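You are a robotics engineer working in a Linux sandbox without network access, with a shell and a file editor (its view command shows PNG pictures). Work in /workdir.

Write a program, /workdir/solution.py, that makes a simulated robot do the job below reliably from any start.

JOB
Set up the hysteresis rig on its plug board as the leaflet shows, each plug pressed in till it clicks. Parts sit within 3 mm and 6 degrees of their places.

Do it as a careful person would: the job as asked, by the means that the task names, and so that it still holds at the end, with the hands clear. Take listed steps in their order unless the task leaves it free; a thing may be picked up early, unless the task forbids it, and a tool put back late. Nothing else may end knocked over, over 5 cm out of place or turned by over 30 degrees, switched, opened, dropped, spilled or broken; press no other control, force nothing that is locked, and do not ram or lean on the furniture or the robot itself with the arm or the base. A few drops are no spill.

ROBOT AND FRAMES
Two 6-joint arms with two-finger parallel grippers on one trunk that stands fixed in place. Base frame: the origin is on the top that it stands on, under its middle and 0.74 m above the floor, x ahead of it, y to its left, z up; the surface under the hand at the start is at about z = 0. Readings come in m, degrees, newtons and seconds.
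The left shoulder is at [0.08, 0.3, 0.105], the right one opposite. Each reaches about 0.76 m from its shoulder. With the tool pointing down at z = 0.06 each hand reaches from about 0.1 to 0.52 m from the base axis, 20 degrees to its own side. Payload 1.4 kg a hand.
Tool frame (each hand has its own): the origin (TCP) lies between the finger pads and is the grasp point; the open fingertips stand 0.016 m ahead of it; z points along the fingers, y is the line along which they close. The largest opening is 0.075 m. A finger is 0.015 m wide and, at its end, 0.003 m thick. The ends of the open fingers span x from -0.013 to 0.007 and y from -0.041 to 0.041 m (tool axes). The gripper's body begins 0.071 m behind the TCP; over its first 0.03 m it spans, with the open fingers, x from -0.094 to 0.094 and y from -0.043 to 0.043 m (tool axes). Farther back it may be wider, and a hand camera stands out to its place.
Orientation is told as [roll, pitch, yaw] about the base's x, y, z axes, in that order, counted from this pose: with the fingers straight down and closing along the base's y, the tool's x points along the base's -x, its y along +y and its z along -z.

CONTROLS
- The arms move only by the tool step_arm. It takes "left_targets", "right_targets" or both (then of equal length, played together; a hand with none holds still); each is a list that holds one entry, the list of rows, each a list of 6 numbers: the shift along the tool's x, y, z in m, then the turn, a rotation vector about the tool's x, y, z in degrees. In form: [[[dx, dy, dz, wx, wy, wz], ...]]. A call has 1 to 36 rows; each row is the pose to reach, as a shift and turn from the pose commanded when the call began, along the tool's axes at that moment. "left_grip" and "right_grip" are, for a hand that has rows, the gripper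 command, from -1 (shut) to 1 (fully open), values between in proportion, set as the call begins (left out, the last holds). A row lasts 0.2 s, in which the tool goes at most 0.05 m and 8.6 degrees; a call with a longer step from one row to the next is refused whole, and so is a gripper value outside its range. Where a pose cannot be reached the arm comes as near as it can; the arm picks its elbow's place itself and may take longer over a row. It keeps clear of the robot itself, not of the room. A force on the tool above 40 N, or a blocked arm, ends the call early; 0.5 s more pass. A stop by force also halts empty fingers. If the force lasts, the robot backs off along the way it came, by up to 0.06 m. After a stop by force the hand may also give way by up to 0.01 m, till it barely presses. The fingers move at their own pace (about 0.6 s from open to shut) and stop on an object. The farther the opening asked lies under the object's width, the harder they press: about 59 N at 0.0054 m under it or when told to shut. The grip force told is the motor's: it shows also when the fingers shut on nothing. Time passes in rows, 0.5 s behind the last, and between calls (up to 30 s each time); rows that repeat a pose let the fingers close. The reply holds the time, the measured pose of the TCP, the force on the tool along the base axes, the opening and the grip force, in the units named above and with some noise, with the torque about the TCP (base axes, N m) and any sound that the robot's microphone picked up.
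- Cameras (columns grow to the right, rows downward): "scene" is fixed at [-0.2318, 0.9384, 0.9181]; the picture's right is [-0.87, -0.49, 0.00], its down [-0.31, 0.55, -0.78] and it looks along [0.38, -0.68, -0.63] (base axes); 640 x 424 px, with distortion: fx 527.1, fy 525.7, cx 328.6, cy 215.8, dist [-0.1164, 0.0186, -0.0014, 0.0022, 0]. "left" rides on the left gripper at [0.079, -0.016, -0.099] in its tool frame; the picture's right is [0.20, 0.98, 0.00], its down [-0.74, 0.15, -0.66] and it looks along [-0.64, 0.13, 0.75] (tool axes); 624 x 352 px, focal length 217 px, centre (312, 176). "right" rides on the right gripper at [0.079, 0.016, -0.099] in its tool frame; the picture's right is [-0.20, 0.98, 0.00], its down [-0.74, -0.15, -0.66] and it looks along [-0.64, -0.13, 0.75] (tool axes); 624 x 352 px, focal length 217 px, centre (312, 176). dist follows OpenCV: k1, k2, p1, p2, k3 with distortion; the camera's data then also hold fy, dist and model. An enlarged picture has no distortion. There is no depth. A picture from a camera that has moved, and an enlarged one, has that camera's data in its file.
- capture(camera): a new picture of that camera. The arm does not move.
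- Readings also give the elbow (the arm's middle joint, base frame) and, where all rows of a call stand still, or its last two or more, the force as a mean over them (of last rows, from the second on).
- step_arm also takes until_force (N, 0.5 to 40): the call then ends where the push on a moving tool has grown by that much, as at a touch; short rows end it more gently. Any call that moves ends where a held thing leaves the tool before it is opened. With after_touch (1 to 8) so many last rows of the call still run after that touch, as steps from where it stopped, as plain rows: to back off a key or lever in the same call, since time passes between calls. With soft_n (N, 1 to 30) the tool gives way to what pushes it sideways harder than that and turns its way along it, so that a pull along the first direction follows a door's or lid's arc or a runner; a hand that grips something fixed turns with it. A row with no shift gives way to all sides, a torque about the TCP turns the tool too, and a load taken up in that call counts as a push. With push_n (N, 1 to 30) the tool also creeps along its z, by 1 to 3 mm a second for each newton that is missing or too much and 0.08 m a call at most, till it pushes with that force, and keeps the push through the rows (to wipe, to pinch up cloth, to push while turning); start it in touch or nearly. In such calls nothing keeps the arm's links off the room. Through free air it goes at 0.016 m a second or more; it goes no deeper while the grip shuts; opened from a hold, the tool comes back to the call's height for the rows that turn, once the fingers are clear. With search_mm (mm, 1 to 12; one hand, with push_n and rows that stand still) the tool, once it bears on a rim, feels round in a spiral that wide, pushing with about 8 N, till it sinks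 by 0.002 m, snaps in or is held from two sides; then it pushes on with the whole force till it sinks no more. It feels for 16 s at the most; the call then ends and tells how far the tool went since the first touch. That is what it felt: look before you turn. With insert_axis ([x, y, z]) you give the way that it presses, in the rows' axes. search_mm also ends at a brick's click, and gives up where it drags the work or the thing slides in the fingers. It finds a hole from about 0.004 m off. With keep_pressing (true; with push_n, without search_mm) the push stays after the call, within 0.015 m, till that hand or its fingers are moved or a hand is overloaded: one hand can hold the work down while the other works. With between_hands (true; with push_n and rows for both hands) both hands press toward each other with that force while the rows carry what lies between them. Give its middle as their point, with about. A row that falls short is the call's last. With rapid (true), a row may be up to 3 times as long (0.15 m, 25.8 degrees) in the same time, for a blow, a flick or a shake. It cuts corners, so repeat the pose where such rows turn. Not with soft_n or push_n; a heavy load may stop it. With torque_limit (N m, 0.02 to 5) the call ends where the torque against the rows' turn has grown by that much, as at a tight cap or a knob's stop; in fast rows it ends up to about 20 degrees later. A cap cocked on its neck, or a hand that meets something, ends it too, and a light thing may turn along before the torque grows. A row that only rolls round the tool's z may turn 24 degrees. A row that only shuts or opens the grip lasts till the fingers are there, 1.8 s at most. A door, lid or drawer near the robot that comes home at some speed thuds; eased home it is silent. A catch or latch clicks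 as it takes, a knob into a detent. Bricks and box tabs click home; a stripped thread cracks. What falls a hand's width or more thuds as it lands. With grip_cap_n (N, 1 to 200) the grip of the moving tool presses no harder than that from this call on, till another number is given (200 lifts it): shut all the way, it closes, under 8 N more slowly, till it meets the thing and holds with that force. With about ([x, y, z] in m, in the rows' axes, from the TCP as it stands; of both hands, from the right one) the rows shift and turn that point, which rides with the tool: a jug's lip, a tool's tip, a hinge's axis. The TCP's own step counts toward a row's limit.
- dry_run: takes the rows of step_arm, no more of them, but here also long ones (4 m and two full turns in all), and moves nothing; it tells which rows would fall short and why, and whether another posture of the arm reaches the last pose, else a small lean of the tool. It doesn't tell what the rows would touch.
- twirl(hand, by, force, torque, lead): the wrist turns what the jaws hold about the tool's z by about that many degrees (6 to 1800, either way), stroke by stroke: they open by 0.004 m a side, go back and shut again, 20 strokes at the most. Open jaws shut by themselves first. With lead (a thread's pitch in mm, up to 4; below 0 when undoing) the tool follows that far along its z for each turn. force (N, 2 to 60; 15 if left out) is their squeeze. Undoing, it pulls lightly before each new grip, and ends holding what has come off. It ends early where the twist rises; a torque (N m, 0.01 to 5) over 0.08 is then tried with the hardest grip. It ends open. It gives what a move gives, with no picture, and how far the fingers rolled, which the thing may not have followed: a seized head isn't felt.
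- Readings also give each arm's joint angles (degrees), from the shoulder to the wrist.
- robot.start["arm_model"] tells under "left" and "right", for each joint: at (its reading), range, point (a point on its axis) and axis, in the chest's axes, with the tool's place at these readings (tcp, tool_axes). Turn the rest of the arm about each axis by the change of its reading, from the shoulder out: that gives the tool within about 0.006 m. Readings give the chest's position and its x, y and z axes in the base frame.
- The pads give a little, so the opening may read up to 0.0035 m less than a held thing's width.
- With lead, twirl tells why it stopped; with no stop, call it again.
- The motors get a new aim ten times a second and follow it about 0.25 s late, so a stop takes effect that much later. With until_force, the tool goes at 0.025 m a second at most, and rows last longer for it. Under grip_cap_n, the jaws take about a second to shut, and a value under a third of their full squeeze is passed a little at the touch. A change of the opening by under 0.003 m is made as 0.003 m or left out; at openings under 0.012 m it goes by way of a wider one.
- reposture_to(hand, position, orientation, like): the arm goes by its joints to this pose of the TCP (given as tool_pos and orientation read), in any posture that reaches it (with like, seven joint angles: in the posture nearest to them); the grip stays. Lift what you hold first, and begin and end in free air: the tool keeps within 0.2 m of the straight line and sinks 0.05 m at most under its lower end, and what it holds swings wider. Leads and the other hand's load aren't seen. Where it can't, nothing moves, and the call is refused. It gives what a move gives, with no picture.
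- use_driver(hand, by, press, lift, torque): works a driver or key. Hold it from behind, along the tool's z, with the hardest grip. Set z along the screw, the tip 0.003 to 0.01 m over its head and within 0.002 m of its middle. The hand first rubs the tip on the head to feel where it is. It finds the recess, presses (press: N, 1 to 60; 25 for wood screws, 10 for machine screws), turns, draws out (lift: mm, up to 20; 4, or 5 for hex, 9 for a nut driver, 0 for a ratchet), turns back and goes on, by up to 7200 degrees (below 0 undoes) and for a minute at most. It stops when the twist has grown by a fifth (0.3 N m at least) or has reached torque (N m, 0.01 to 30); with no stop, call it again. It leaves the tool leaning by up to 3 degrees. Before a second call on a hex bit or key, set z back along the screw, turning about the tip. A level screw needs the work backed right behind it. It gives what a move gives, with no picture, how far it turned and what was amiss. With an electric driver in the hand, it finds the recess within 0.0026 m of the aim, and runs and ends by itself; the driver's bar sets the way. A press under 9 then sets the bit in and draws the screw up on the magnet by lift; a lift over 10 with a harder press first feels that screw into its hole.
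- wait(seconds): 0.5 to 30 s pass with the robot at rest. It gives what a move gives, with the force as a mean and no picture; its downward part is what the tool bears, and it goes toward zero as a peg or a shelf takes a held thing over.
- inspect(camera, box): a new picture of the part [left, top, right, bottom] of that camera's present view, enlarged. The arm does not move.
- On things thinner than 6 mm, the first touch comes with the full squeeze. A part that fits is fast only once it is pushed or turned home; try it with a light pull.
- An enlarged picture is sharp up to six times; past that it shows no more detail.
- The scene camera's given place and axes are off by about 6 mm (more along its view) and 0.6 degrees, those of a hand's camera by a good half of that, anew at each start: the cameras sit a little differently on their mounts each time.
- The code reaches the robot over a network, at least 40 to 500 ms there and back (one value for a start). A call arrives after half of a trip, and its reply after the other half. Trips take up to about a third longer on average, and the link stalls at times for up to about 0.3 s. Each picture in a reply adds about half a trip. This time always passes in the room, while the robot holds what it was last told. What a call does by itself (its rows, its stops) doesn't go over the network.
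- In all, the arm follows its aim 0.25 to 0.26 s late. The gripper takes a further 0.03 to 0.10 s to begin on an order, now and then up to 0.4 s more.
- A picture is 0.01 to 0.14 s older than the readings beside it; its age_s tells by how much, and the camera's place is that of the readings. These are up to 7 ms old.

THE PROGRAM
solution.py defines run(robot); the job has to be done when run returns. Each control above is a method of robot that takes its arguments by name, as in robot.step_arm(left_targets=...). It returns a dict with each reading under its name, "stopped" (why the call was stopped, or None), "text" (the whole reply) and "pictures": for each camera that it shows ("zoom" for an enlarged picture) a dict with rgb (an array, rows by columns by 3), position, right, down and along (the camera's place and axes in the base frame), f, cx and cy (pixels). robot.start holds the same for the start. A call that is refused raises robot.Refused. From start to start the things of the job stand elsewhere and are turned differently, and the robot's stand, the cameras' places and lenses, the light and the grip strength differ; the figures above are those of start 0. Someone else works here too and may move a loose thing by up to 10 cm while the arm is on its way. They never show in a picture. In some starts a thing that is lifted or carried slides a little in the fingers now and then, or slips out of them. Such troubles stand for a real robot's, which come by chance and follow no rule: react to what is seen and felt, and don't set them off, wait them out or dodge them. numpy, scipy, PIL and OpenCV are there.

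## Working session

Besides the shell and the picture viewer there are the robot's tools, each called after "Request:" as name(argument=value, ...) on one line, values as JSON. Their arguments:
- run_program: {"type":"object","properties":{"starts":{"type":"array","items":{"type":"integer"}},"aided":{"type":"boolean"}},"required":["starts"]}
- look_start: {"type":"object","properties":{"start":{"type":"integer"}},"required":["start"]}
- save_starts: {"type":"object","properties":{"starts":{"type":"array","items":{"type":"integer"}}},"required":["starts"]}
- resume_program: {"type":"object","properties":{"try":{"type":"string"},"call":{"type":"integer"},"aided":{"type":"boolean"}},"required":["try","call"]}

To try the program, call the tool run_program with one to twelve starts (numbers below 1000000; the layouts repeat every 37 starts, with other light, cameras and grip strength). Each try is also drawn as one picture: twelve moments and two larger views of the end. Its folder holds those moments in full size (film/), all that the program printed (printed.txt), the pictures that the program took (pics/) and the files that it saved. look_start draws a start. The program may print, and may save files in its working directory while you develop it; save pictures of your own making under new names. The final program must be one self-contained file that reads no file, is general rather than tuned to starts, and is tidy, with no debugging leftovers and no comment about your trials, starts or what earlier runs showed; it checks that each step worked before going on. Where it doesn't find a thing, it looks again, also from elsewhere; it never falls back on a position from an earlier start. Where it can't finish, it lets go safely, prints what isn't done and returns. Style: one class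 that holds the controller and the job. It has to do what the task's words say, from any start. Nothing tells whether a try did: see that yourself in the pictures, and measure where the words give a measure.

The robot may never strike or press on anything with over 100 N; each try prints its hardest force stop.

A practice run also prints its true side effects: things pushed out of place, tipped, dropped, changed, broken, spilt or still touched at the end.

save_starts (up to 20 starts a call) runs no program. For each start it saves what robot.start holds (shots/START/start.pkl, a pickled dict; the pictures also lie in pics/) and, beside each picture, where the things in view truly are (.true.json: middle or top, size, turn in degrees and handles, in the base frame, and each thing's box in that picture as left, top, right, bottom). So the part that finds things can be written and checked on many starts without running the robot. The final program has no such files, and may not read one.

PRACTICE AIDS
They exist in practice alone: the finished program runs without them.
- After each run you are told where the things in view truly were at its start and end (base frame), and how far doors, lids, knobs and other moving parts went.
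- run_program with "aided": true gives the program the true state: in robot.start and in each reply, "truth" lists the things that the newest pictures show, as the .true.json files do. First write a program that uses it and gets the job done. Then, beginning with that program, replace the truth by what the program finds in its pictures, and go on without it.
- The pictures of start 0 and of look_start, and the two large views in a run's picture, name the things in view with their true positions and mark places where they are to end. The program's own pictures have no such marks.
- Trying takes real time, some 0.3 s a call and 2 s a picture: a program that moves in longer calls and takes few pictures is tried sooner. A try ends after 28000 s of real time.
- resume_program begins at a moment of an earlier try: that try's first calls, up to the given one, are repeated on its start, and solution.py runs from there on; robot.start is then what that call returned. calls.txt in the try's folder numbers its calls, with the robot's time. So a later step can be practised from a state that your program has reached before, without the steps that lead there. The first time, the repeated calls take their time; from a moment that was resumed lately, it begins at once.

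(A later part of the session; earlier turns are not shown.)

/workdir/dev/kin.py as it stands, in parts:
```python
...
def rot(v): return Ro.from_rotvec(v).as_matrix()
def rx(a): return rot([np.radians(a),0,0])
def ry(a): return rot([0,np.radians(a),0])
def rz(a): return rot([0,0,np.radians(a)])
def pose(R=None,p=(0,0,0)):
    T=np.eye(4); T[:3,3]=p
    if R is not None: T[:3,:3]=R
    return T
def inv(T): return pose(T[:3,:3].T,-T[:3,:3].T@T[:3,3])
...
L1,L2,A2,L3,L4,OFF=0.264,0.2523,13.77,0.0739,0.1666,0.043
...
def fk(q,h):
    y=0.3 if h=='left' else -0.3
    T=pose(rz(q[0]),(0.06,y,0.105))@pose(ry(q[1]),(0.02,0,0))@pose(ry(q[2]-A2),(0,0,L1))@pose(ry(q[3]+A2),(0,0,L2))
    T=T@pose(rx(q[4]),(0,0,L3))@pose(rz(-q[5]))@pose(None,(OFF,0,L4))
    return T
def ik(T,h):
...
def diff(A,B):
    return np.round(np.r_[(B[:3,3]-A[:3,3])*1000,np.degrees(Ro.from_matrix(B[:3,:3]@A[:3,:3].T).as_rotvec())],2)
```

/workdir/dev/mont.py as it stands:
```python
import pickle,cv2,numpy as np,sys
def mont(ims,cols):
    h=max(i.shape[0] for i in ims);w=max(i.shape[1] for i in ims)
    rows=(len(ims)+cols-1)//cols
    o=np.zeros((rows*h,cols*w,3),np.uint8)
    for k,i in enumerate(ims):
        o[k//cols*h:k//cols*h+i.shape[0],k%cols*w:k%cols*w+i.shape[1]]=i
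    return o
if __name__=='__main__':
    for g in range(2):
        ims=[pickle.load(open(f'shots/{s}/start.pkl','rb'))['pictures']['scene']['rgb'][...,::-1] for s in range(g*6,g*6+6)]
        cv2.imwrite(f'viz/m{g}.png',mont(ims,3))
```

Request:
run_program(starts=[11], aided=true)

```text
start 11: the program ran to its end; ended at 429 s after 196 calls; force stops 0; side effects: none; picture: runs/007_start11/film.png
truly, at the start (base frame, m): plug board middle [0.375, 0.05, 0.019], turned -90.0 degrees; ferrite core middle [0.443, 0.365, 0.043], turned -70.0 degrees; red coil middle [0.323, 0.244, 0.026], turned 86.0 degrees; blue coil middle [0.431, 0.259, 0.028], turned 21.0 degrees; ferrite yoke middle [0.265, 0.377, 0.022], turned 127.0 degrees; fuse plug middle [0.206, -0.17, 0.009], turned -102.0 degrees; yellow resistor plug middle [0.289, -0.24, 0.027], turned -90.0 degrees; orange resistor plug middle [0.494, -0.225, 0.009], turned -172.0 degrees; capacitor plug middle [0.355, -0.188, 0.027], turned -90.0 degrees; link plug middle [0.289, -0.188, 0.027], turned -90.0 degrees; link plug middle [0.289, -0.292, 0.027], turned -90.0 degrees; link plug middle [0.411, -0.361, 0.009], turned -12.0 degrees; link plug middle [0.437, -0.135, 0.009], turned -2.0 degrees; link plug middle [0.481, -0.313, 0.009], turned -94.0 degrees; plug block middle [0.355, -0.24, 0.01], turned -90.0 degrees; coil board middle [0.355, 0.34, 0.004], turned -90.0 degrees
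truly, at the end (base frame, m): plug board middle [0.375, 0.05, 0.019], turned -90.0 degrees; ferrite core middle [0.443, 0.365, 0.043], turned -70.0 degrees; red coil middle [0.323, 0.244, 0.026], turned 86.0 degrees; blue coil middle [0.431, 0.259, 0.028], turned 21.0 degrees; ferrite yoke middle [0.265, 0.377, 0.022], turned 127.0 degrees; fuse plug middle [0.206, -0.17, 0.009], turned -102.0 degrees; yellow resistor plug middle [0.289, -0.24, 0.027], turned -90.0 degrees; orange resistor plug middle [0.494, -0.225, 0.009], turned -172.0 degrees; capacitor plug middle [0.355, -0.188, 0.027], turned -90.0 degrees; link plug middle [0.289, -0.188, 0.027], turned -90.0 degrees; link plug middle [0.289, -0.292, 0.027], turned -90.0 degrees; link plug middle [0.411, -0.361, 0.009], turned -12.0 degrees; link plug middle [0.437, -0.135, 0.009], turned -2.0 degrees; link plug middle [0.481, -0.313, 0.009], turned -94.0 degrees; coil board middle [0.355, 0.34, 0.004], turned -90.0 degrees; yellow lens cloth middle [0.28, -0.532, 0.022], its own corners [[0.246, -0.451, 0.001], [0.237, -0.524, 0.018], [0.296, -0.665, 0.001], [0.249, -0.548, 0.028]], 18% lying open
```

```bash
cd /workdir; ls runs/007_start11; python3 - <<'E'
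import cv2,sys,pickle
sys.path.insert(0,'dev')
from mont import mont
L=pickle.load(open('runs/007_start11/log.pkl','rb'))
ims=[l['pic']['rgb'][...,::-1] for l in L]
cv2.imwrite('viz/a.png',mont([ims[i] for i in (0,1,2,3,4,5,60,61,62,63,64,65)],3))
E
```

```text
calls.txt
film
film.png
log.pkl
pics
printed.txt
solution.py
```

View /workdir/viz/a.png

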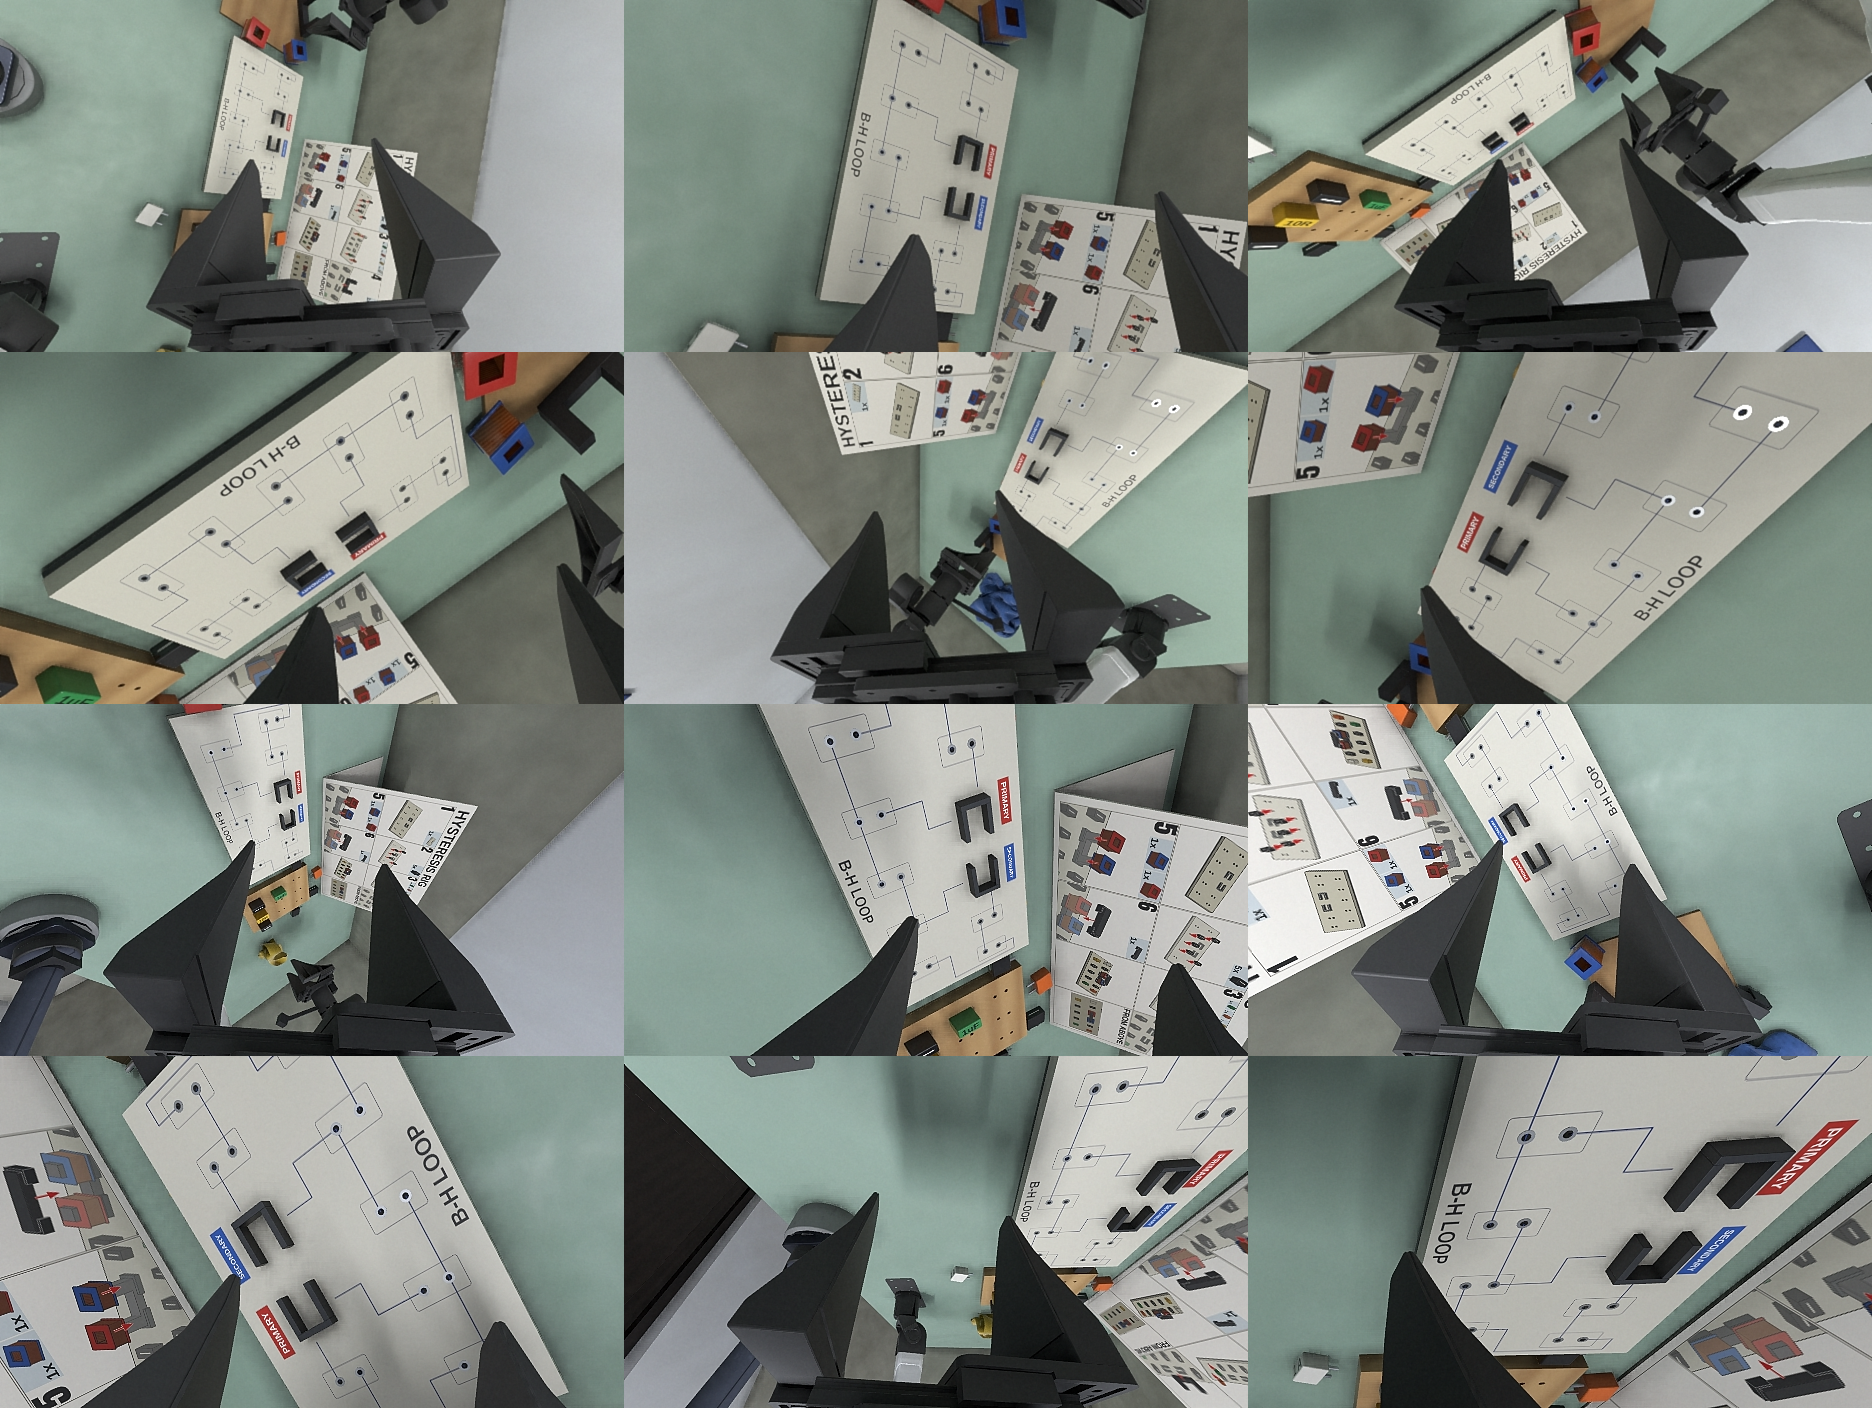

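```bash
cd /workdir; cat > dev/rect.py <<'E'
import cv2,json,numpy as np
from scipy.optimize import least_squares
im=cv2.imread('runs/004_start11/pics/008_zoom.png')
g=cv2.cvtColor(im,cv2.COLOR_BGR2GRAY).astype(np.float32)
C=np.array([[33,133],[517,21],[599,276],[93,402]],float)
# refine edges
lines=[]
for i in range(4):
    a,b=C[i],C[(i+1)%4];d=(b-a)/np.linalg.norm(b-a);n=np.array([d[1],-d[0]])
    P=[]
    for t in np.linspace(.05,.95,80):
        s=np.arange(-4,4.01,.25);p=a+(b-a)*t+s[:,None]*n
        v=cv2.remap(g,p[None,:,0].astype('f4'),p[None,:,1].astype('f4'),cv2.INTER_CUBIC)[0]
        gr=-np.gradient(v);k=gr.argmax();P.append(p[k])
    l=cv2.fitLine(np.array(P,'f4'),cv2.DIST_HUBER,0,.01,.01).ravel();lines.append(np.cross([l[2],l[3],1],[l[2]+l[0],l[3]+l[1],1]))
C=np.array([np.cross(lines[i-1],lines[i]) for i in range(4)]);C=C[:,:2]/C[:,2:]
print(C)
S=5
D=np.array([[-165,95],[165,95],[165,-95],[-165,-95.]]);Dp=np.c_[(D[:,0]+175)*S,(105-D[:,1])*S]
H=cv2.getPerspectiveTransform(C.astype('f4'),Dp.astype('f4'))
o=cv2.warpPerspective(im,H,(350*S,210*S),flags=cv2.INTER_CUBIC)
gg=cv2.cvtColor(o,cv2.COLOR_BGR2GRAY)
n,lab,st,ce=cv2.connectedComponentsWithStats((gg<70).astype('u1'))
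for i in range(1,n):
    if 150<st[i,4]<700 and abs(st[i,2]-st[i,3])<6: print(np.round([ce[i,0]/S-175,105-ce[i,1]/S],2),st[i,2:4]/S)
for x in range(-170,171,10): cv2.line(o,((x+175)*S,0),((x+175)*S,12),(0,0,255));cv2.putText(o,str(x),((x+175)*S-12,26),0,.4,(0,0,255))
for y in range(-100,101,10): cv2.line(o,(0,(105-y)*S),(12,(105-y)*S),(0,0,255));cv2.putText(o,str(y),(14,(105-y)*S+4),0,.4,(0,0,255))
cv2.imwrite('viz/a.png',o)
E
python3 dev/rect.py
```

```text
[[ 31.8054749  132.8060027 ]
 [516.1450773   19.66339728]
 [600.12713387 275.77988069]
 [ 91.23584844 401.65484167]]
[-21.89  78.69] [6.8 6.6]
[48.79 77.7 ] [6.2 7. ]
[-139.96   49.71] [4.2 4.4]
[-91.98  49.76] [4.2 4.2]
[92.06 49.72] [4.4 4.4]
[140.02  49.71] [4.2 4. ]
[-140.     30.74] [4.2 4.4]
[-91.97  30.69] [4.2 4.4]
[92.1  30.75] [4.4 4.2]
[140.07  30.75] [4.2 4.2]
[-120.    -42.34] [4.2 4.4]
[-59.99 -42.31] [4.2 4. ]
[  0.05 -42.33] [4. 4.]
[ 60.03 -42.3 ] [4.2 4.2]
[120.06 -42.28] [4.2 4. ]
[-59.97 -61.32] [4.  4.4]
[120.1  -61.26] [4.  4.4]
[-120.05  -61.31] [4. 4.]
[  0.09 -61.32] [4.  4.2]
[ 60.01 -61.3 ] [4.2 4. ]
```

View /workdir/viz/a.png

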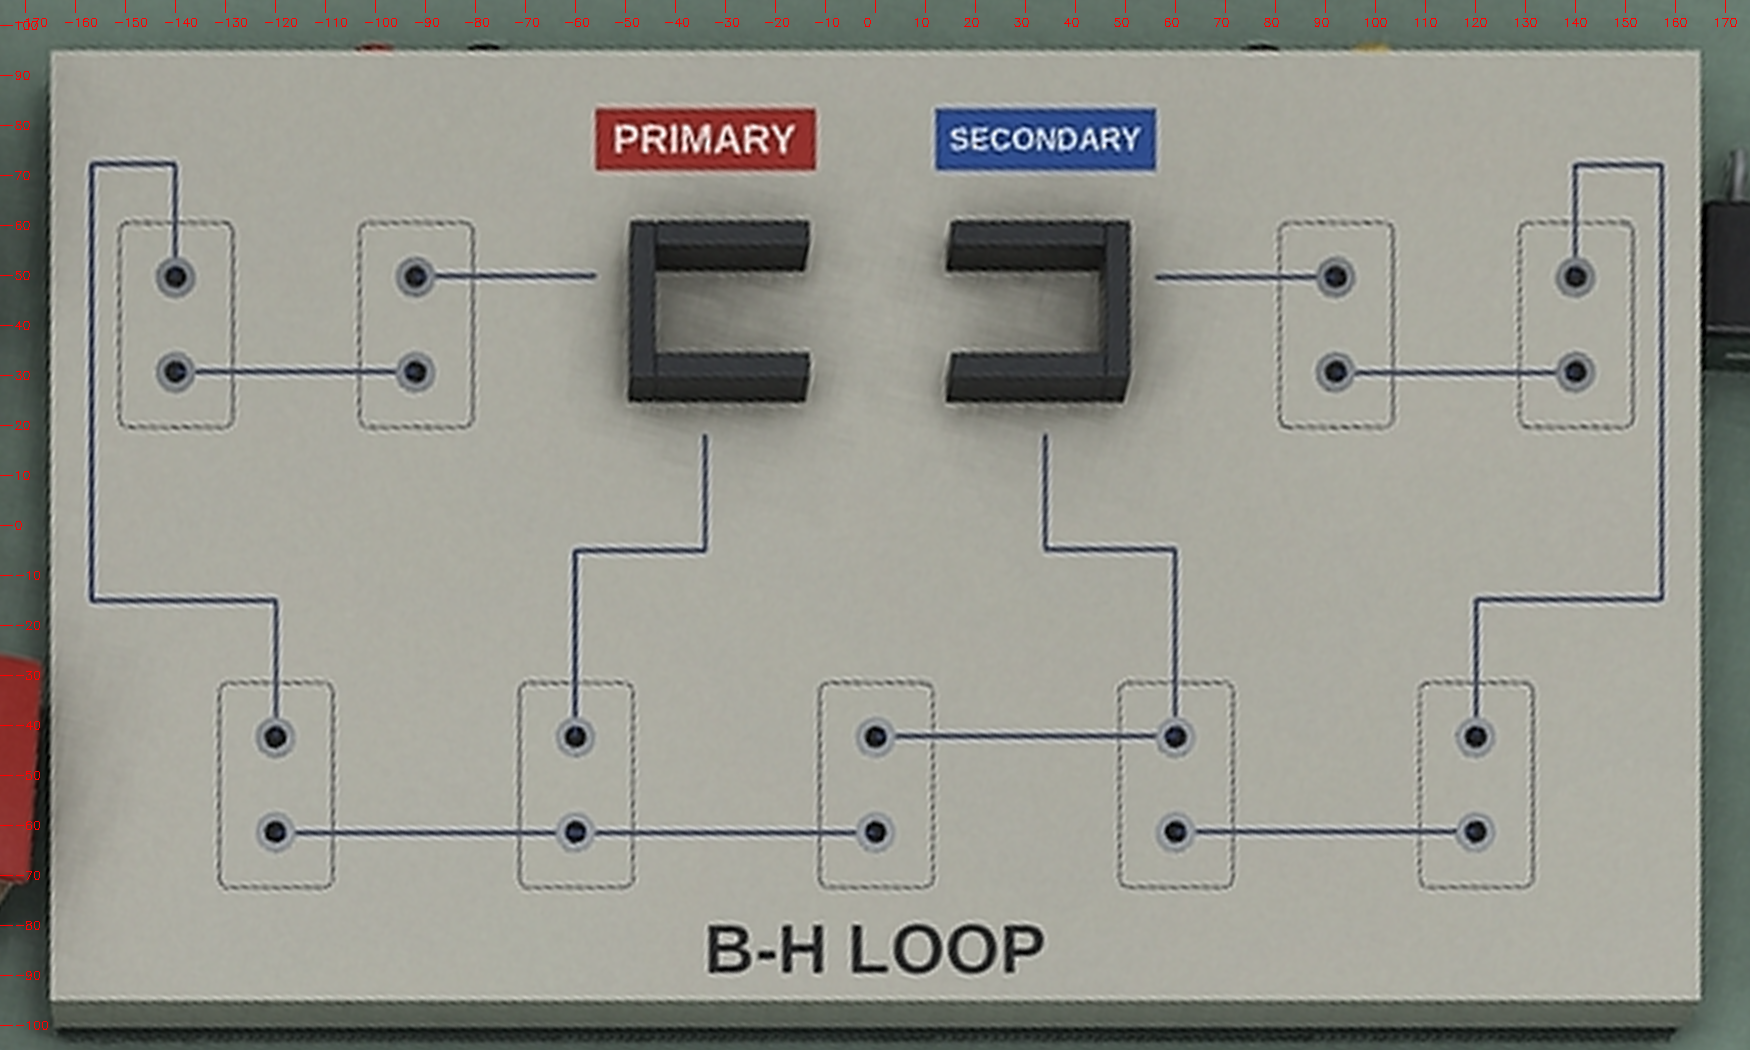

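```bash
cd /workdir
cat > dev/pnp.py <<'E'
import sys,pickle,cv2,numpy as np
sys.path.insert(0,'/workdir/dev')
from kin import *
from scipy.optimize import least_squares
SOCK=np.array([[x,40] for x in(-140,-92,92,140)]+[[x,-52] for x in(-120,-60,0,60,120)],float)
HOLES=np.array([[x,y+d,0] for x,y in SOCK for d in(-9.5,9.5)])/1000
def campose(p):
    M=np.c_[p['right'],p['down'],p['along']];u,_,v=np.linalg.svd(M);return pose(u@v,p['position'])
def proj(p,Tc,P):
    c=(P-Tc[:3,3])@Tc[:3,:3]; return c[:,:2]/c[:,2:]*p['f']+[p['cx']-.5,p['cy']-.5],c[:,2]
def blobs(p,sig):
    g=np.log(p['rgb'].astype('f4').mean(2)+10)
    d=cv2.GaussianBlur(g,(0,0),sig*1.6)-cv2.GaussianBlur(g,(0,0),sig)
    gs=cv2.GaussianBlur(g,(0,0),sig)
    xx=cv2.Sobel(gs,-1,2,0,ksize=3)/4;yy=cv2.Sobel(gs,-1,0,2,ksize=3)/4;xy=cv2.Sobel(gs,-1,1,1,ksize=3)/4
    d=((xx+yy)/2-np.sqrt((xx-yy)**2/4+xy**2))*sig*sig
    m=(d==cv2.dilate(d,np.ones((5,5))))&(d>0.04);m[:2]=m[-2:]=0;m[:,:2]=m[:,-2:]=0
    v,u=np.nonzero(m)
    du=(d[v,u+1]-d[v,u-1])/2/(2*d[v,u]-d[v,u+1]-d[v,u-1]);dv=(d[v+1,u]-d[v-1,u])/2/(2*d[v,u]-d[v+1,u]-d[v-1,u])
    return np.c_[u+du,v+dv]
def solve(p,Tb):
    P=HOLES@Tb[:3,:3].T+Tb[:3,3];Tc=campose(p)
    uv,z=proj(p,Tc,P); 
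    B=blobs(p,max(1,p['f']*0.0014/np.median(z)))
    if len(B)<6: return None
    best=None
    for i in range(18):
        for b in B[np.linalg.norm(B-uv[i],axis=1)<p['f']*0.15]:
            a=Tc[:3,:3].T@(P[i]-Tc[:3,3]);a/=np.linalg.norm(a);c=np.r_[(b-[p['cx'],p['cy']])/p['f'],1];c/=np.linalg.norm(c)
            T=Tc@pose(rot(np.cross(c,a)))
            for tol in(.03,.02,.008,.004):
                w,_=proj(p,T,P);D=np.linalg.norm(w[:,None]-B,axis=2);ok=D.min(1)<tol*p['f'];j=D.argmin(1)
                if ok.sum()<6:break
                W=pose(None,T[:3,3]);
                for it in range(2):
                    c=(P[ok]-T[:3,3])@T[:3,:3];x,y,iz=c[:,0]/c[:,2],c[:,1]/c[:,2],1/c[:,2];o=0*x
                    J=np.r_[np.c_[-iz,o,x*iz,x*y,-1-x*x,y],np.c_[o,-iz,y*iz,1+y*y,-x*y,-x]]
                    r=((B[j[ok]]-proj(p,T,P[ok])[0])/p['f']).T.ravel()
                    s=np.linalg.solve(J.T@J+1e-6*np.eye(6),J.T@r);T=T@pose(rot(s[3:]),s[:3])
            else:
                e=np.sqrt(np.mean(r**2))*p['f']
                if np.linalg.norm(T[:3,3]-Tc[:3,3])<0.03 and (best is None or (ok.sum(),-e)>best[0]): best=((ok.sum(),-e),T,P[ok],B[j[ok]])
    return best
if __name__=='__main__':
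    L=pickle.load(open(sys.argv[1],'rb'));out=[]
    b=[t for t in L[0]['truth'] if t['name']=='plug board'][0]
    Tb=pose(rz(b['yaw']),b['centre'][:2]+[0.024])
    for l in L:
        if l['tag']!='z':continue
        r=solve(l['pic'],Tb)
        if r and r[0][0]>=9:
            print(l['h'][0],r[0][0],round(-r[0][1],2),np.round(l['q']),diff(campose(l['pic']),r[1]))
            out.append(dict(h=l['h'],q=l['q'],T=l['T'],C=l['C'],cam=campose(l['pic']),true=r[1],P=r[2],uv=r[3],f=l['pic']['f'],c=(l['pic']['cx'],l['pic']['cy'])))
    pickle.dump(out,open(sys.argv[2],'wb'))
E
mkdir -p data; python3 dev/pnp.py runs/007_start11/log.pkl data/cal11.pkl
```

```text
r 18 0.08 [ 36. -18.  75.  74. -19. -98.] [-6.85  8.17 -6.57 -1.64 -2.   -0.43]
r 18 0.14 [ 77.  -1.  86.  60.  24. -78.] [ -6.76   5.86 -12.33  -1.36  -2.58   0.02]
r 16 0.38 [43. 17. 42. 82. 13. 71.] [-3.2   4.99 -2.16 -0.97 -1.72  0.5 ]
r 18 0.29 [ 52. -14. 127.  28.  -3. -22.] [-1.75  2.6  -8.47 -1.46 -2.56 -0.35]
r 18 0.35 [ 51.   1.  92.  60. -11. -43.] [-5.82  4.72 -9.86 -1.5  -2.59  0.36]
r 13 0.6 [ 51.  19.  91.  46.   4. 106.] [-4.77  3.94 -1.21 -0.69 -2.1   0.54]
r 18 0.13 [ 71.  -5.  81.  60.  15. -77.] [ -7.01   7.72 -11.67  -1.53  -2.55  -0.24]
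r 18 0.27 [ 64.   9. 100.  42.  27. -52.] [-3.96  2.54 -9.86 -1.57 -2.32  0.35]
r 14 0.27 [ 45.  -4. 103.  76. -12. -75.] [-7.91  4.03 -9.98 -1.42 -2.32  1.16]
r 18 0.32 [ 38. -29. 123.  37. -16. -28.] [-3.65  3.66 -7.71 -1.47 -2.26 -0.46]
r 17 0.45 [ 64.  -4. 115.  21.   8. -43.] [ -2.55   4.07 -10.82  -1.53  -2.55  -0.49]
r 9 0.59 [ 32.  46.  39.  72. -33. -58.] [-3.09  7.35 -7.91 -1.87 -1.18  0.32]
r 18 0.22 [ 55. -23.  93.  76. -15.   4.] [-3.26  2.99 -7.01 -0.71 -2.77 -0.12]
r 14 0.31 [35.  0. 99. 42.  2. 33.] [-0.02  2.34 -4.26 -1.08 -1.55  0.51]
r 17 0.17 [ 15.  11.  67.  79. -12.  35.] [-0.42  1.54 -4.82 -1.36 -1.6   0.64]
r 16 0.47 [44.  3. 88. 67. 28. 21.] [-0.55  1.28 -4.04 -1.34 -1.61  0.62]
r 11 0.49 [ 35.  43.  48.  80. -24. -45.] [-5.42  4.8  -9.48 -1.6  -1.88  1.06]
r 16 0.45 [ 71.  31.  63.  82.  25. -25.] [-4.03  2.76 -9.48 -1.2  -2.31  0.88]
r 18 0.35 [ 30. -26. 112.  85. -26.  78.] [-0.38  0.72 -0.31 -0.92 -2.31  0.76]
r 15 0.58 [ 45.  16.  86.  57.   4. -18.] [-1.94  1.46 -8.09 -1.45 -2.11  0.48]
r 12 0.44 [53.  6. 90. 67. 34. 12.] [-0.67  1.75 -3.53 -1.36 -1.68  0.64]
r 18 0.1 [ 35. -16.  94.  74. -14.  -3.] [-3.67  2.64 -6.52 -1.49 -2.49  0.19]
r 16 0.24 [ 30.   5.  85.  70. -21.  80.] [-0.91  2.65 -0.45 -1.08 -2.09  0.6 ]
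r 15 0.55 [ 65.  -1. 109.  61.  31. -78.] [ -2.69   1.16 -10.57  -1.49  -2.25   0.66]
r 12 0.21 [  43.    8.   85.   66.   -7. -102.] [-6.93  6.39 -8.6  -1.7  -1.9   0.76]
r 16 0.4 [ 52.  -2. 105.  53.  22. -33.] [-2.39  1.58 -7.49 -1.62 -2.06  0.25]
r 16 0.13 [66. -2. 90. 73. 30. 43.] [-4.41  3.97 -1.93 -0.99 -2.3   0.62]
r 18 0.24 [65. -6. 74. 82. -8. -6.] [-5.76  3.9  -7.61 -0.74 -2.98  0.39]
r 18 0.11 [54. -8. 78. 82. 19. 58.] [-4.22  4.78 -0.05 -0.92 -2.1   0.71]
r 17 0.18 [ 38. -10. 106.  61.  -5.  17.] [-2.65  1.51 -5.23 -1.38 -2.45  0.56]
l 14 0.43 [-44. -17.  82.  84. -18. -67.] [ -2.17 -10.94 -15.21  -1.93  -0.26  -1.21]
l 13 0.3 [-18.   4.  88.  78.  24.  65.] [ -1.85  -0.91 -10.16  -2.35  -2.49  -0.6 ]
l 11 0.55 [-47. -15. 112.  79.   9. -60.] [-11.53 -13.19 -21.8   -2.78  -0.8   -0.12]
l 16 0.46 [-31. -10. 107.  74.  -4.  50.] [  1.6   -1.   -12.55  -2.92  -1.53  -1.04]
l 13 0.34 [-42.  41.  33.  85.  10.  71.] [  4.04  -3.91 -12.53  -1.88  -1.01  -0.87]
l 14 0.24 [-71. -15. 117.  45. -30.  83.] [ 0.49 -4.15 -5.03 -1.65  0.07 -1.55]
l 11 0.33 [-65.   6.  95.  65.  -7.  11.] [ -4.27 -10.81 -16.8   -2.26   0.24  -1.16]
l 10 0.6 [-41.   8. 100.  48.  -7.  59.] [ 4.24 -2.11 -7.04 -2.38 -0.49 -1.5 ]
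l 13 0.42 [-50. -15. 108.  47.   9.  31.] [-0.05 -8.03 -5.31 -2.15 -0.98 -1.57]
l 15 0.55 [-44.  13.  87.  78. -10.  13.] [ -0.66  -6.53 -17.13  -2.88  -0.32  -0.49]
l 13 0.2 [-50. -17. 113.  65.  -4. -31.] [ -3.52 -10.77 -14.71  -2.32   0.    -1.01]
l 16 0.25 [-30. -19. 118.  52.  17.  47.] [ 1.75 -3.84 -9.15 -2.3  -1.97 -1.16]
l 16 0.49 [-72. -15. 101.  74. -18.  -2.] [ -4.79 -13.06 -15.79  -1.94   0.79  -1.01]
l 18 0.14 [-16. -22.  86.  86.  23. 102.] [-5.19  0.43 -6.56 -1.73 -2.85 -1.22]
l 14 0.3 [-57. -23.  83.  73. -27. -92.] [ -6.96 -12.35  -8.91  -0.96  -0.45  -1.33]
l 12 0.17 [-75.   2.  67.  74. -26. 109.] [-2.88 -4.81 -5.31 -1.52 -0.   -1.65]
l 11 0.2 [-20.   6.  91.  73.  27. -91.] [ -5.08 -12.04 -10.02  -2.02  -1.77  -1.01]
l 17 0.5 [-25. -13.  89.  73.  32.  12.] [-0.53 -7.41 -7.53 -2.41 -2.23 -1.2 ]
l 16 0.5 [-31. -27. 113.  46.  26.  42.] [-0.09 -4.87 -4.11 -1.94 -2.2  -1.5 ]
l 14 0.48 [-56. -24. 124.  44. -22. -24.] [  0.68 -11.37 -11.9   -1.88  -0.09  -1.66]
l 16 0.38 [ -42.  -21.  110.   63.  -21. -101.] [ -6.39  -6.99 -14.43  -1.61  -0.6   -1.21]
l 13 0.39 [-40. -16. 117.  49.  -0.  70.] [ 0.49 -2.63 -7.1  -2.07 -1.49 -1.54]
l 18 0.28 [-78. -24. 118.  45. -32.  75.] [-1.56 -7.53 -3.94 -1.27  0.06 -1.78]
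l 16 0.47 [-41. -13. 115.  56.  -7.  -1.] [  1.88  -8.36 -12.55  -2.53  -0.6   -1.47]
l 17 0.56 [-41.   2.  88.  72. -10.  37.] [ 3.34 -5.13 -9.98 -2.55 -0.53 -1.27]
l 18 0.3 [-55. -29. 113.  68. -10.  -5.] [ -1.68 -12.27 -12.18  -2.29  -0.08  -1.58]
l 11 0.61 [-26. -21. 116.  40.  -0. -84.] [-3.06 -9.4  -4.88 -0.87 -1.69 -1.55]
l 11 0.49 [-57.  16.  82.  60. -27. -82.] [ -1.94 -11.38 -14.19  -0.19   0.73  -0.93]
```

```bash
cd /workdir; cat > dev/fitarm.py <<'E'
import sys,pickle
sys.path.insert(0,'/workdir/dev')
from kin import *
from scipy.optimize import least_squares
np.set_printoptions(suppress=True,linewidth=170,precision=2)
def chain(q,h):
    y=0.3 if h=='left' else -0.3
    T=[pose(rz(q[0]),(0.06,y,0.105))]
    for D in (pose(ry(q[1]),(0.02,0,0)),pose(ry(q[2]-A2),(0,0,L1)),pose(ry(q[3]+A2),(0,0,L2)),pose(rx(q[4]),(0,0,L3)),pose(rz(-q[5]))): T.append(T[-1]@D)
    ax=[T[0][:3,2],T[1][:3,1],T[2][:3,1],T[3][:3,1],T[4][:3,0],-T[5][:3,2]]
    return T,ax
def torq(q,h):
    T,ax=chain(q,h)
    pts=[(1,1.2,(0,0,.13)),(2,1.0,(0,0,.125)),(3,.45,(0,0,.06)),(4,.4,(0,0,.03)),(5,.7,(0.005,0,.075))]
    t=np.zeros(6)
    for k,m,p in pts:
        P=T[k][:3,:3]@p+T[k][:3,3]
        for j in range(k+1): t[j]+=ax[j]@np.cross(P-T[j][:3,3],[0,0,-9.81*m])
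    return t
if __name__=='__main__':
  D=pickle.load(open(sys.argv[1],'rb'))
  for h in('right','left'):
    d=[e for e in D if e['h']==h]
    for e in d: e['tq']=torq(e['q'],h); e['M']=inv(e['T'])@e['cam']; e['dq']=ik(e['C'],h)-e['q']; e['qq']=ik(e['T'],h)
    def model(x,e,mode):
        dq=x[:6].copy()
        if mode>=1: dq+=x[13:19]*e['tq']
        if mode>=2: dq+=x[19:25]*np.tanh(e['tq']/0.05)
        if mode>=3: dq+=x[25:31]*np.sign(e['dq'])
        return pose(None,(0,0,x[12]/1000))@fk(e['qq']+dq,h)@e['M']@pose(rot(np.radians(x[9:12])),x[6:9]/1000)
    def res(x,mode):
        r=[]
        for e in d:
            T=model(x,e,mode);E=e['true']
            P=e['P'];a=(P-T[:3,3])@T[:3,:3];b=(P-E[:3,3])@E[:3,:3]
            r.append(((a[:,:2]/a[:,2:]-b[:,:2]/b[:,2:])*b[:,2:]).ravel()*1000)
        return np.r_[np.concatenate(r),x*0.05]
    for mode in range(4):
        s=least_squares(res,np.zeros(31),args=(mode,),loss='soft_l1')
        x=s.x;print(h,mode,'rms mm',np.sqrt(np.mean(s.fun[:-31]**2)).round(2),'off',x[:6],'cam',x[6:12],'dz',x[12:13],'\n   c',x[13:19],'b',x[19:25],x[25:31])
    for e in d[:14]: print(np.round(e['q']),e['tq'],diff(model(x,e,3),e['true']))
E
python3 dev/fitarm.py data/cal11.pkl
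```

```text
right 0 rms mm 0.97 off [ 0.51  0.76  0.28 -0.78  1.22  3.31] cam [ 5.83 -3.21 -1.67 -0.63 -1.82  1.64] dz [2.15] 
   c [0. 0. 0. 0. 0. 0.] b [0. 0. 0. 0. 0. 0.] [0. 0. 0. 0. 0. 0.]
right 1 rms mm 0.88 off [ 0.54 -0.15  0.33 -0.93  1.25 10.58] cam [21.88 -4.22  1.65 -0.47 -6.65  7.14] dz [3.15] 
   c [0.   0.06 0.05 0.35 0.81 7.71] b [0. 0. 0. 0. 0. 0.] [0. 0. 0. 0. 0. 0.]
right 2 rms mm 0.85 off [ 0.53 -0.02  0.21 -0.21  1.23 13.93] cam [29.01 -2.79  1.61 -0.45 -8.82  9.66] dz [2.68] 
   c [-0.    0.05  0.03  0.32 -0.06  1.39] b [ 0.   -0.02  0.21 -0.77  0.13  0.36] [0. 0. 0. 0. 0. 0.]
right 3 rms mm 0.82 off [ 0.56 -0.02  0.25 -0.05  1.26 10.01] cam [20.58 -3.08  0.66 -0.43 -6.26  6.74] dz [2.43] 
   c [ 0.    0.05  0.03  0.31 -0.14  0.51] b [-0.   -0.02  0.25 -1.01  0.14  0.28] [ 0.01 -0.01 -0.03  0.02  0.04 -0.04]
[ 36. -18.  75.  74. -19. -98.] [0.   2.28 4.72 1.25 0.16 0.02] [-7.68  1.78 -3.1  -0.03 -0.88 -0.36]
[ 77.  -1.  86.  60.  24. -78.] [ 0.    5.63  5.74  0.95 -0.18  0.02] [-5.42  2.6  -5.75 -0.24 -1.06 -0.17]
[43. 17. 42. 82. 13. 71.] [ 0.    7.02  4.64  1.02 -0.14 -0.02] [-6.99  2.27 -0.97 -0.16 -0.95 -0.11]
[ 52. -14. 127.  28.  -3. -22.] [0.   4.08 6.05 1.05 0.04 0.01] [-1.26  2.28 -2.8  -0.44 -0.9  -0.51]
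[ 51.   1.  92.  60. -11. -43.] [0.   5.89 5.72 0.74 0.13 0.01] [-4.23  2.42 -2.9  -0.33 -0.88 -0.19]
[ 51.  19.  91.  46.   4. 106.] [ 0.    8.41  5.74  0.7  -0.07 -0.01] [-6.09  1.04  1.09 -0.07 -1.4  -0.37]
[ 71.  -5.  81.  60.  15. -77.] [ 0.    5.    5.65  1.17 -0.1   0.02] [-5.77  3.4  -5.63 -0.31 -1.07 -0.3 ]
[ 64.   9. 100.  42.  27. -52.] [ 0.    7.06  5.82  0.78 -0.23  0.  ] [-2.93  1.84 -3.05 -0.31 -0.89 -0.01]
[ 45.  -4. 103.  76. -12. -75.] [0.   4.65 5.16 0.11 0.16 0.  ] [-4.39  1.81 -3.51 -0.19 -0.93 -0.18]
[ 38. -29. 123.  37. -16. -28.] [0.   2.33 6.24 1.25 0.12 0.02] [-4.17  1.53 -2.39 -0.27 -0.87 -0.14]
[ 64.  -4. 115.  21.   8. -43.] [ 0.    5.73  6.26  1.24 -0.04  0.02] [-1.27  2.56 -4.35 -0.44 -1.01 -0.42]
[ 32.  46.  39.  72. -33. -58.] [ 0.   11.26  5.38  0.57  0.34  0.02] [-0.37  0.84  1.25 -0.25  0.05 -0.37]
[ 55. -23.  93.  76. -15.   4.] [0.   1.95 5.12 0.89 0.14 0.01] [-5.18  1.86 -3.06 -0.21 -0.89 -0.28]
[35.  0. 99. 42.  2. 33.] [ 0.    6.12  6.09  1.04 -0.03 -0.01] [-1.26  2.06 -0.6  -0.06 -0.46  0.2 ]
left 0 rms mm 1.32 off [ 0.09 -0.4   1.47 -2.6   2.17 31.84] cam [ 59.83  15.8   20.02  -0.12 -21.69  24.24] dz [-2.57] 
   c [0. 0. 0. 0. 0. 0.] b [0. 0. 0. 0. 0. 0.] [0. 0. 0. 0. 0. 0.]
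left 1 rms mm 0.89 off [ 0.16 -1.66  2.45 -2.58  2.21 18.87] cam [ 35.21   6.97  12.78   0.17 -13.1   14.63] dz [-3.27] 
   c [-0.    0.12 -0.1  -0.07  0.83 -2.98] b [0. 0. 0. 0. 0. 0.] [0. 0. 0. 0. 0. 0.]
left 2 rms mm 0.88 off [ 0.14 -0.83  1.07 -2.32  2.18 17.16] cam [ 32.03   6.11  12.13   0.19 -11.99  13.32] dz [-3.8] 
   c [ 0.    0.12 -0.07 -0.08  0.45  1.57] b [ 0.   -0.83  1.08 -0.13  0.09 -0.26] [0. 0. 0. 0. 0. 0.]
left 3 rms mm 0.85 off [ 0.16 -0.8   0.88 -2.09  2.18 13.6 ] cam [25.29  4.21 10.23  0.16 -9.67 10.66] dz [-4.9] 
   c [ 0.    0.12 -0.05 -0.16  0.6  -0.06] b [ 0.   -0.8   0.88 -0.15  0.06  0.02] [-0.04 -0.01 -0.02 -0.02  0.05  0.03]
[-44. -17.  82.  84. -18. -67.] [0.   2.33 4.76 0.84 0.19 0.02] [-3.27 -2.95  1.14  0.41 -0.29  0.56]
[-18.   4.  88.  78.  24.  65.] [ 0.    5.79  5.21  0.26 -0.28 -0.01] [-5.48 -2.11 -1.28  0.3  -1.    0.19]
[-47. -15. 112.  79.   9. -60.] [ 0.    3.07  5.12  0.09 -0.06 -0.  ] [-6.83 -5.43 -5.28 -0.06 -1.07  0.82]
[-31. -10. 107.  74.  -4.  50.] [ 0.    3.88  5.27  0.24  0.02 -0.  ] [-3.39  0.26 -3.54  0.05 -0.91 -0.05]
[-42.  41.  33.  85.  10.  71.] [ 0.   10.37  5.    0.58 -0.13 -0.01] [-3.7  -1.9  -4.77  0.54 -1.04  0.42]
[-71. -15. 117.  45. -30.  83.] [ 0.    3.78  5.94  0.88  0.24 -0.02] [-3.15 -3.74 -3.02  0.67 -0.77  0.3 ]
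[-65.   6.  95.  65.  -7.  11.] [0.   6.26 5.42 0.36 0.07 0.  ] [-5.65 -3.28 -5.15  0.17 -1.23  0.2 ]
[-41.   8. 100.  48.  -7.  59.] [ 0.    6.9   5.7   0.65  0.04 -0.01] [-0.81 -0.96 -1.32  0.27 -0.46  0.06]
[-50. -15. 108.  47.   9.  31.] [ 0.    3.91  6.04  1.08 -0.09 -0.01] [-4.13 -3.02  0.13  0.42 -0.47  0.44]
[-44.  13.  87.  78. -10.  13.] [0.   6.93 5.07 0.02 0.11 0.01] [-4.08 -1.13 -3.77 -0.14 -1.12  0.33]
[-50. -17. 113.  65.  -4. -31.] [0.   3.17 5.53 0.51 0.06 0.01] [-3.5  -1.71  0.56  0.36 -0.5   0.5 ]
[-30. -19. 118.  52.  17.  47.] [ 0.    3.18  5.85  0.81 -0.18 -0.02] [-2.76 -2.37 -2.05  0.34 -0.59  0.47]
[-72. -15. 101.  74. -18.  -2.] [0.   3.28 5.35 0.52 0.18 0.01] [-5.18 -4.48 -2.76  0.38 -0.75  0.5 ]
[-16. -22.  86.  86.  23. 102.] [ 0.    1.6   4.68  0.84 -0.24 -0.01] [-4.53 -2.99 -0.06  0.37 -0.52  0.13]
```

```bash
cd /workdir; cat > dev/t1.py <<'E'
import sys,pickle,cv2
sys.path.insert(0,'/workdir/dev')
from kin import *
from scipy.optimize import least_squares
np.set_printoptions(suppress=True,linewidth=170,precision=2)
D=pickle.load(open('data/cal11.pkl','rb'))
for e in D[:14]:
    def res(x,n):
        T=e['true']@pose(rot(x[3:6]),x[:3]);c=(e['P']-T[:3,3])@T[:3,:3]
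        return (c[:,:2]/c[:,2:]*e['f']*(1+x[6]*n)+np.array(e['c'])-.5-e['uv']).ravel()
    s=least_squares(res,np.zeros(7),args=(0,));s2=least_squares(res,np.zeros(7),args=(1,))
    print(e['f'],e['c'],np.sqrt(np.mean(s.fun**2)).round(2),s.x[:3]*1000,np.sqrt(np.mean(s2.fun**2)).round(2),s2.x[6].round(3))
L=pickle.load(open('runs/007_start11/log.pkl','rb'))
print({k:v for k,v in L[0]['pic'].items() if k!='rgb'});print({k:v for k,v in L[1]['pic'].items() if k!='rgb'})
E
python3 dev/t1.py
```

```text
433.1 (412.0, 268.0) 0.08 [0. 0. 0.] 0.07 -0.005
433.1 (438.0, 288.0) 0.14 [0. 0. 0.] 0.14 -0.003
433.1 (54.0, 310.0) 0.38 [0. 0. 0.] 0.28 -0.014
433.1 (356.0, 242.0) 0.29 [-0. -0.  0.] 0.27 -0.006
433.1 (376.0, 228.0) 0.35 [0. 0. 0.] 0.32 -0.01
433.1 (252.0, 236.0) 0.6 [ 0. -0.  0.] 0.42 -0.022
433.1 (490.0, 284.0) 0.13 [-0. -0. -0.] 0.12 -0.004
433.1 (344.0, 316.0) 0.27 [ 0. -0.  0.] 0.26 -0.002
433.1 (26.0, 212.0) 0.27 [ 0. -0. -0.] 0.26 0.016
433.1 (390.0, 352.0) 0.32 [-0.  0.  0.] 0.32 0.004
433.1 (518.0, 254.0) 0.45 [ 0. -0.  0.] 0.26 -0.015
433.1 (544.0, 292.0) 0.59 [-0. -0. -0.] 0.49 0.017
433.1 (492.0, 318.0) 0.22 [ 0. -0. -0.] 0.19 0.01
433.1 (58.0, 352.0) 0.31 [-0.  0.  0.] 0.24 -0.015
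{'position': array([ 0.15, -0.07,  0.5 ]), 'right': array([0.75, 0.16, 0.64]), 'down': array([ 0.16, -0.99,  0.06]), 'along': array([ 0.64,  0.06, -0.77]), 'f': 216.6, 'cx': 312.0, 'cy': 176.0, 'age_s': 0.095}
{'position': array([ 0.15, -0.07,  0.5 ]), 'right': array([0.75, 0.16, 0.64]), 'down': array([ 0.16, -0.99,  0.06]), 'along': array([ 0.64,  0.06, -0.77]), 'f': 433.1, 'cx': 412.0, 'cy': 268.0, 'age_s': 0.092}
```

```bash
cd /workdir; cat > dev/t1.py <<'E'
import sys,pickle,cv2
sys.path.insert(0,'/workdir/dev')
from pnp import *
from mont import mont
D=pickle.load(open('data/cal11.pkl','rb'))
L=pickle.load(open('runs/007_start11/log.pkl','rb'))
ims=[]
for k in (5,10):
    e=D[k];l=[l for l in L if l['tag']=='z' and np.allclose(l['q'],e['q'])][0]
    im=cv2.resize(l['pic']['rgb'][...,::-1],None,fx=2.5,fy=2.5,interpolation=cv2.INTER_CUBIC)
    w,_=proj(l['pic'],e['true'],e['P'])
    for a,b in zip(w,e['uv']):
        A=(b+.5)*2.5-.5;B=A+(a-b)*50
        cv2.line(im,tuple(np.round(A).astype(int)),tuple(np.round(B).astype(int)),(0,0,255))
    ims.append(im)
cv2.imwrite('viz/a.png',mont(ims,1))
E
python3 dev/t1.py
```

```text
(no output)
```

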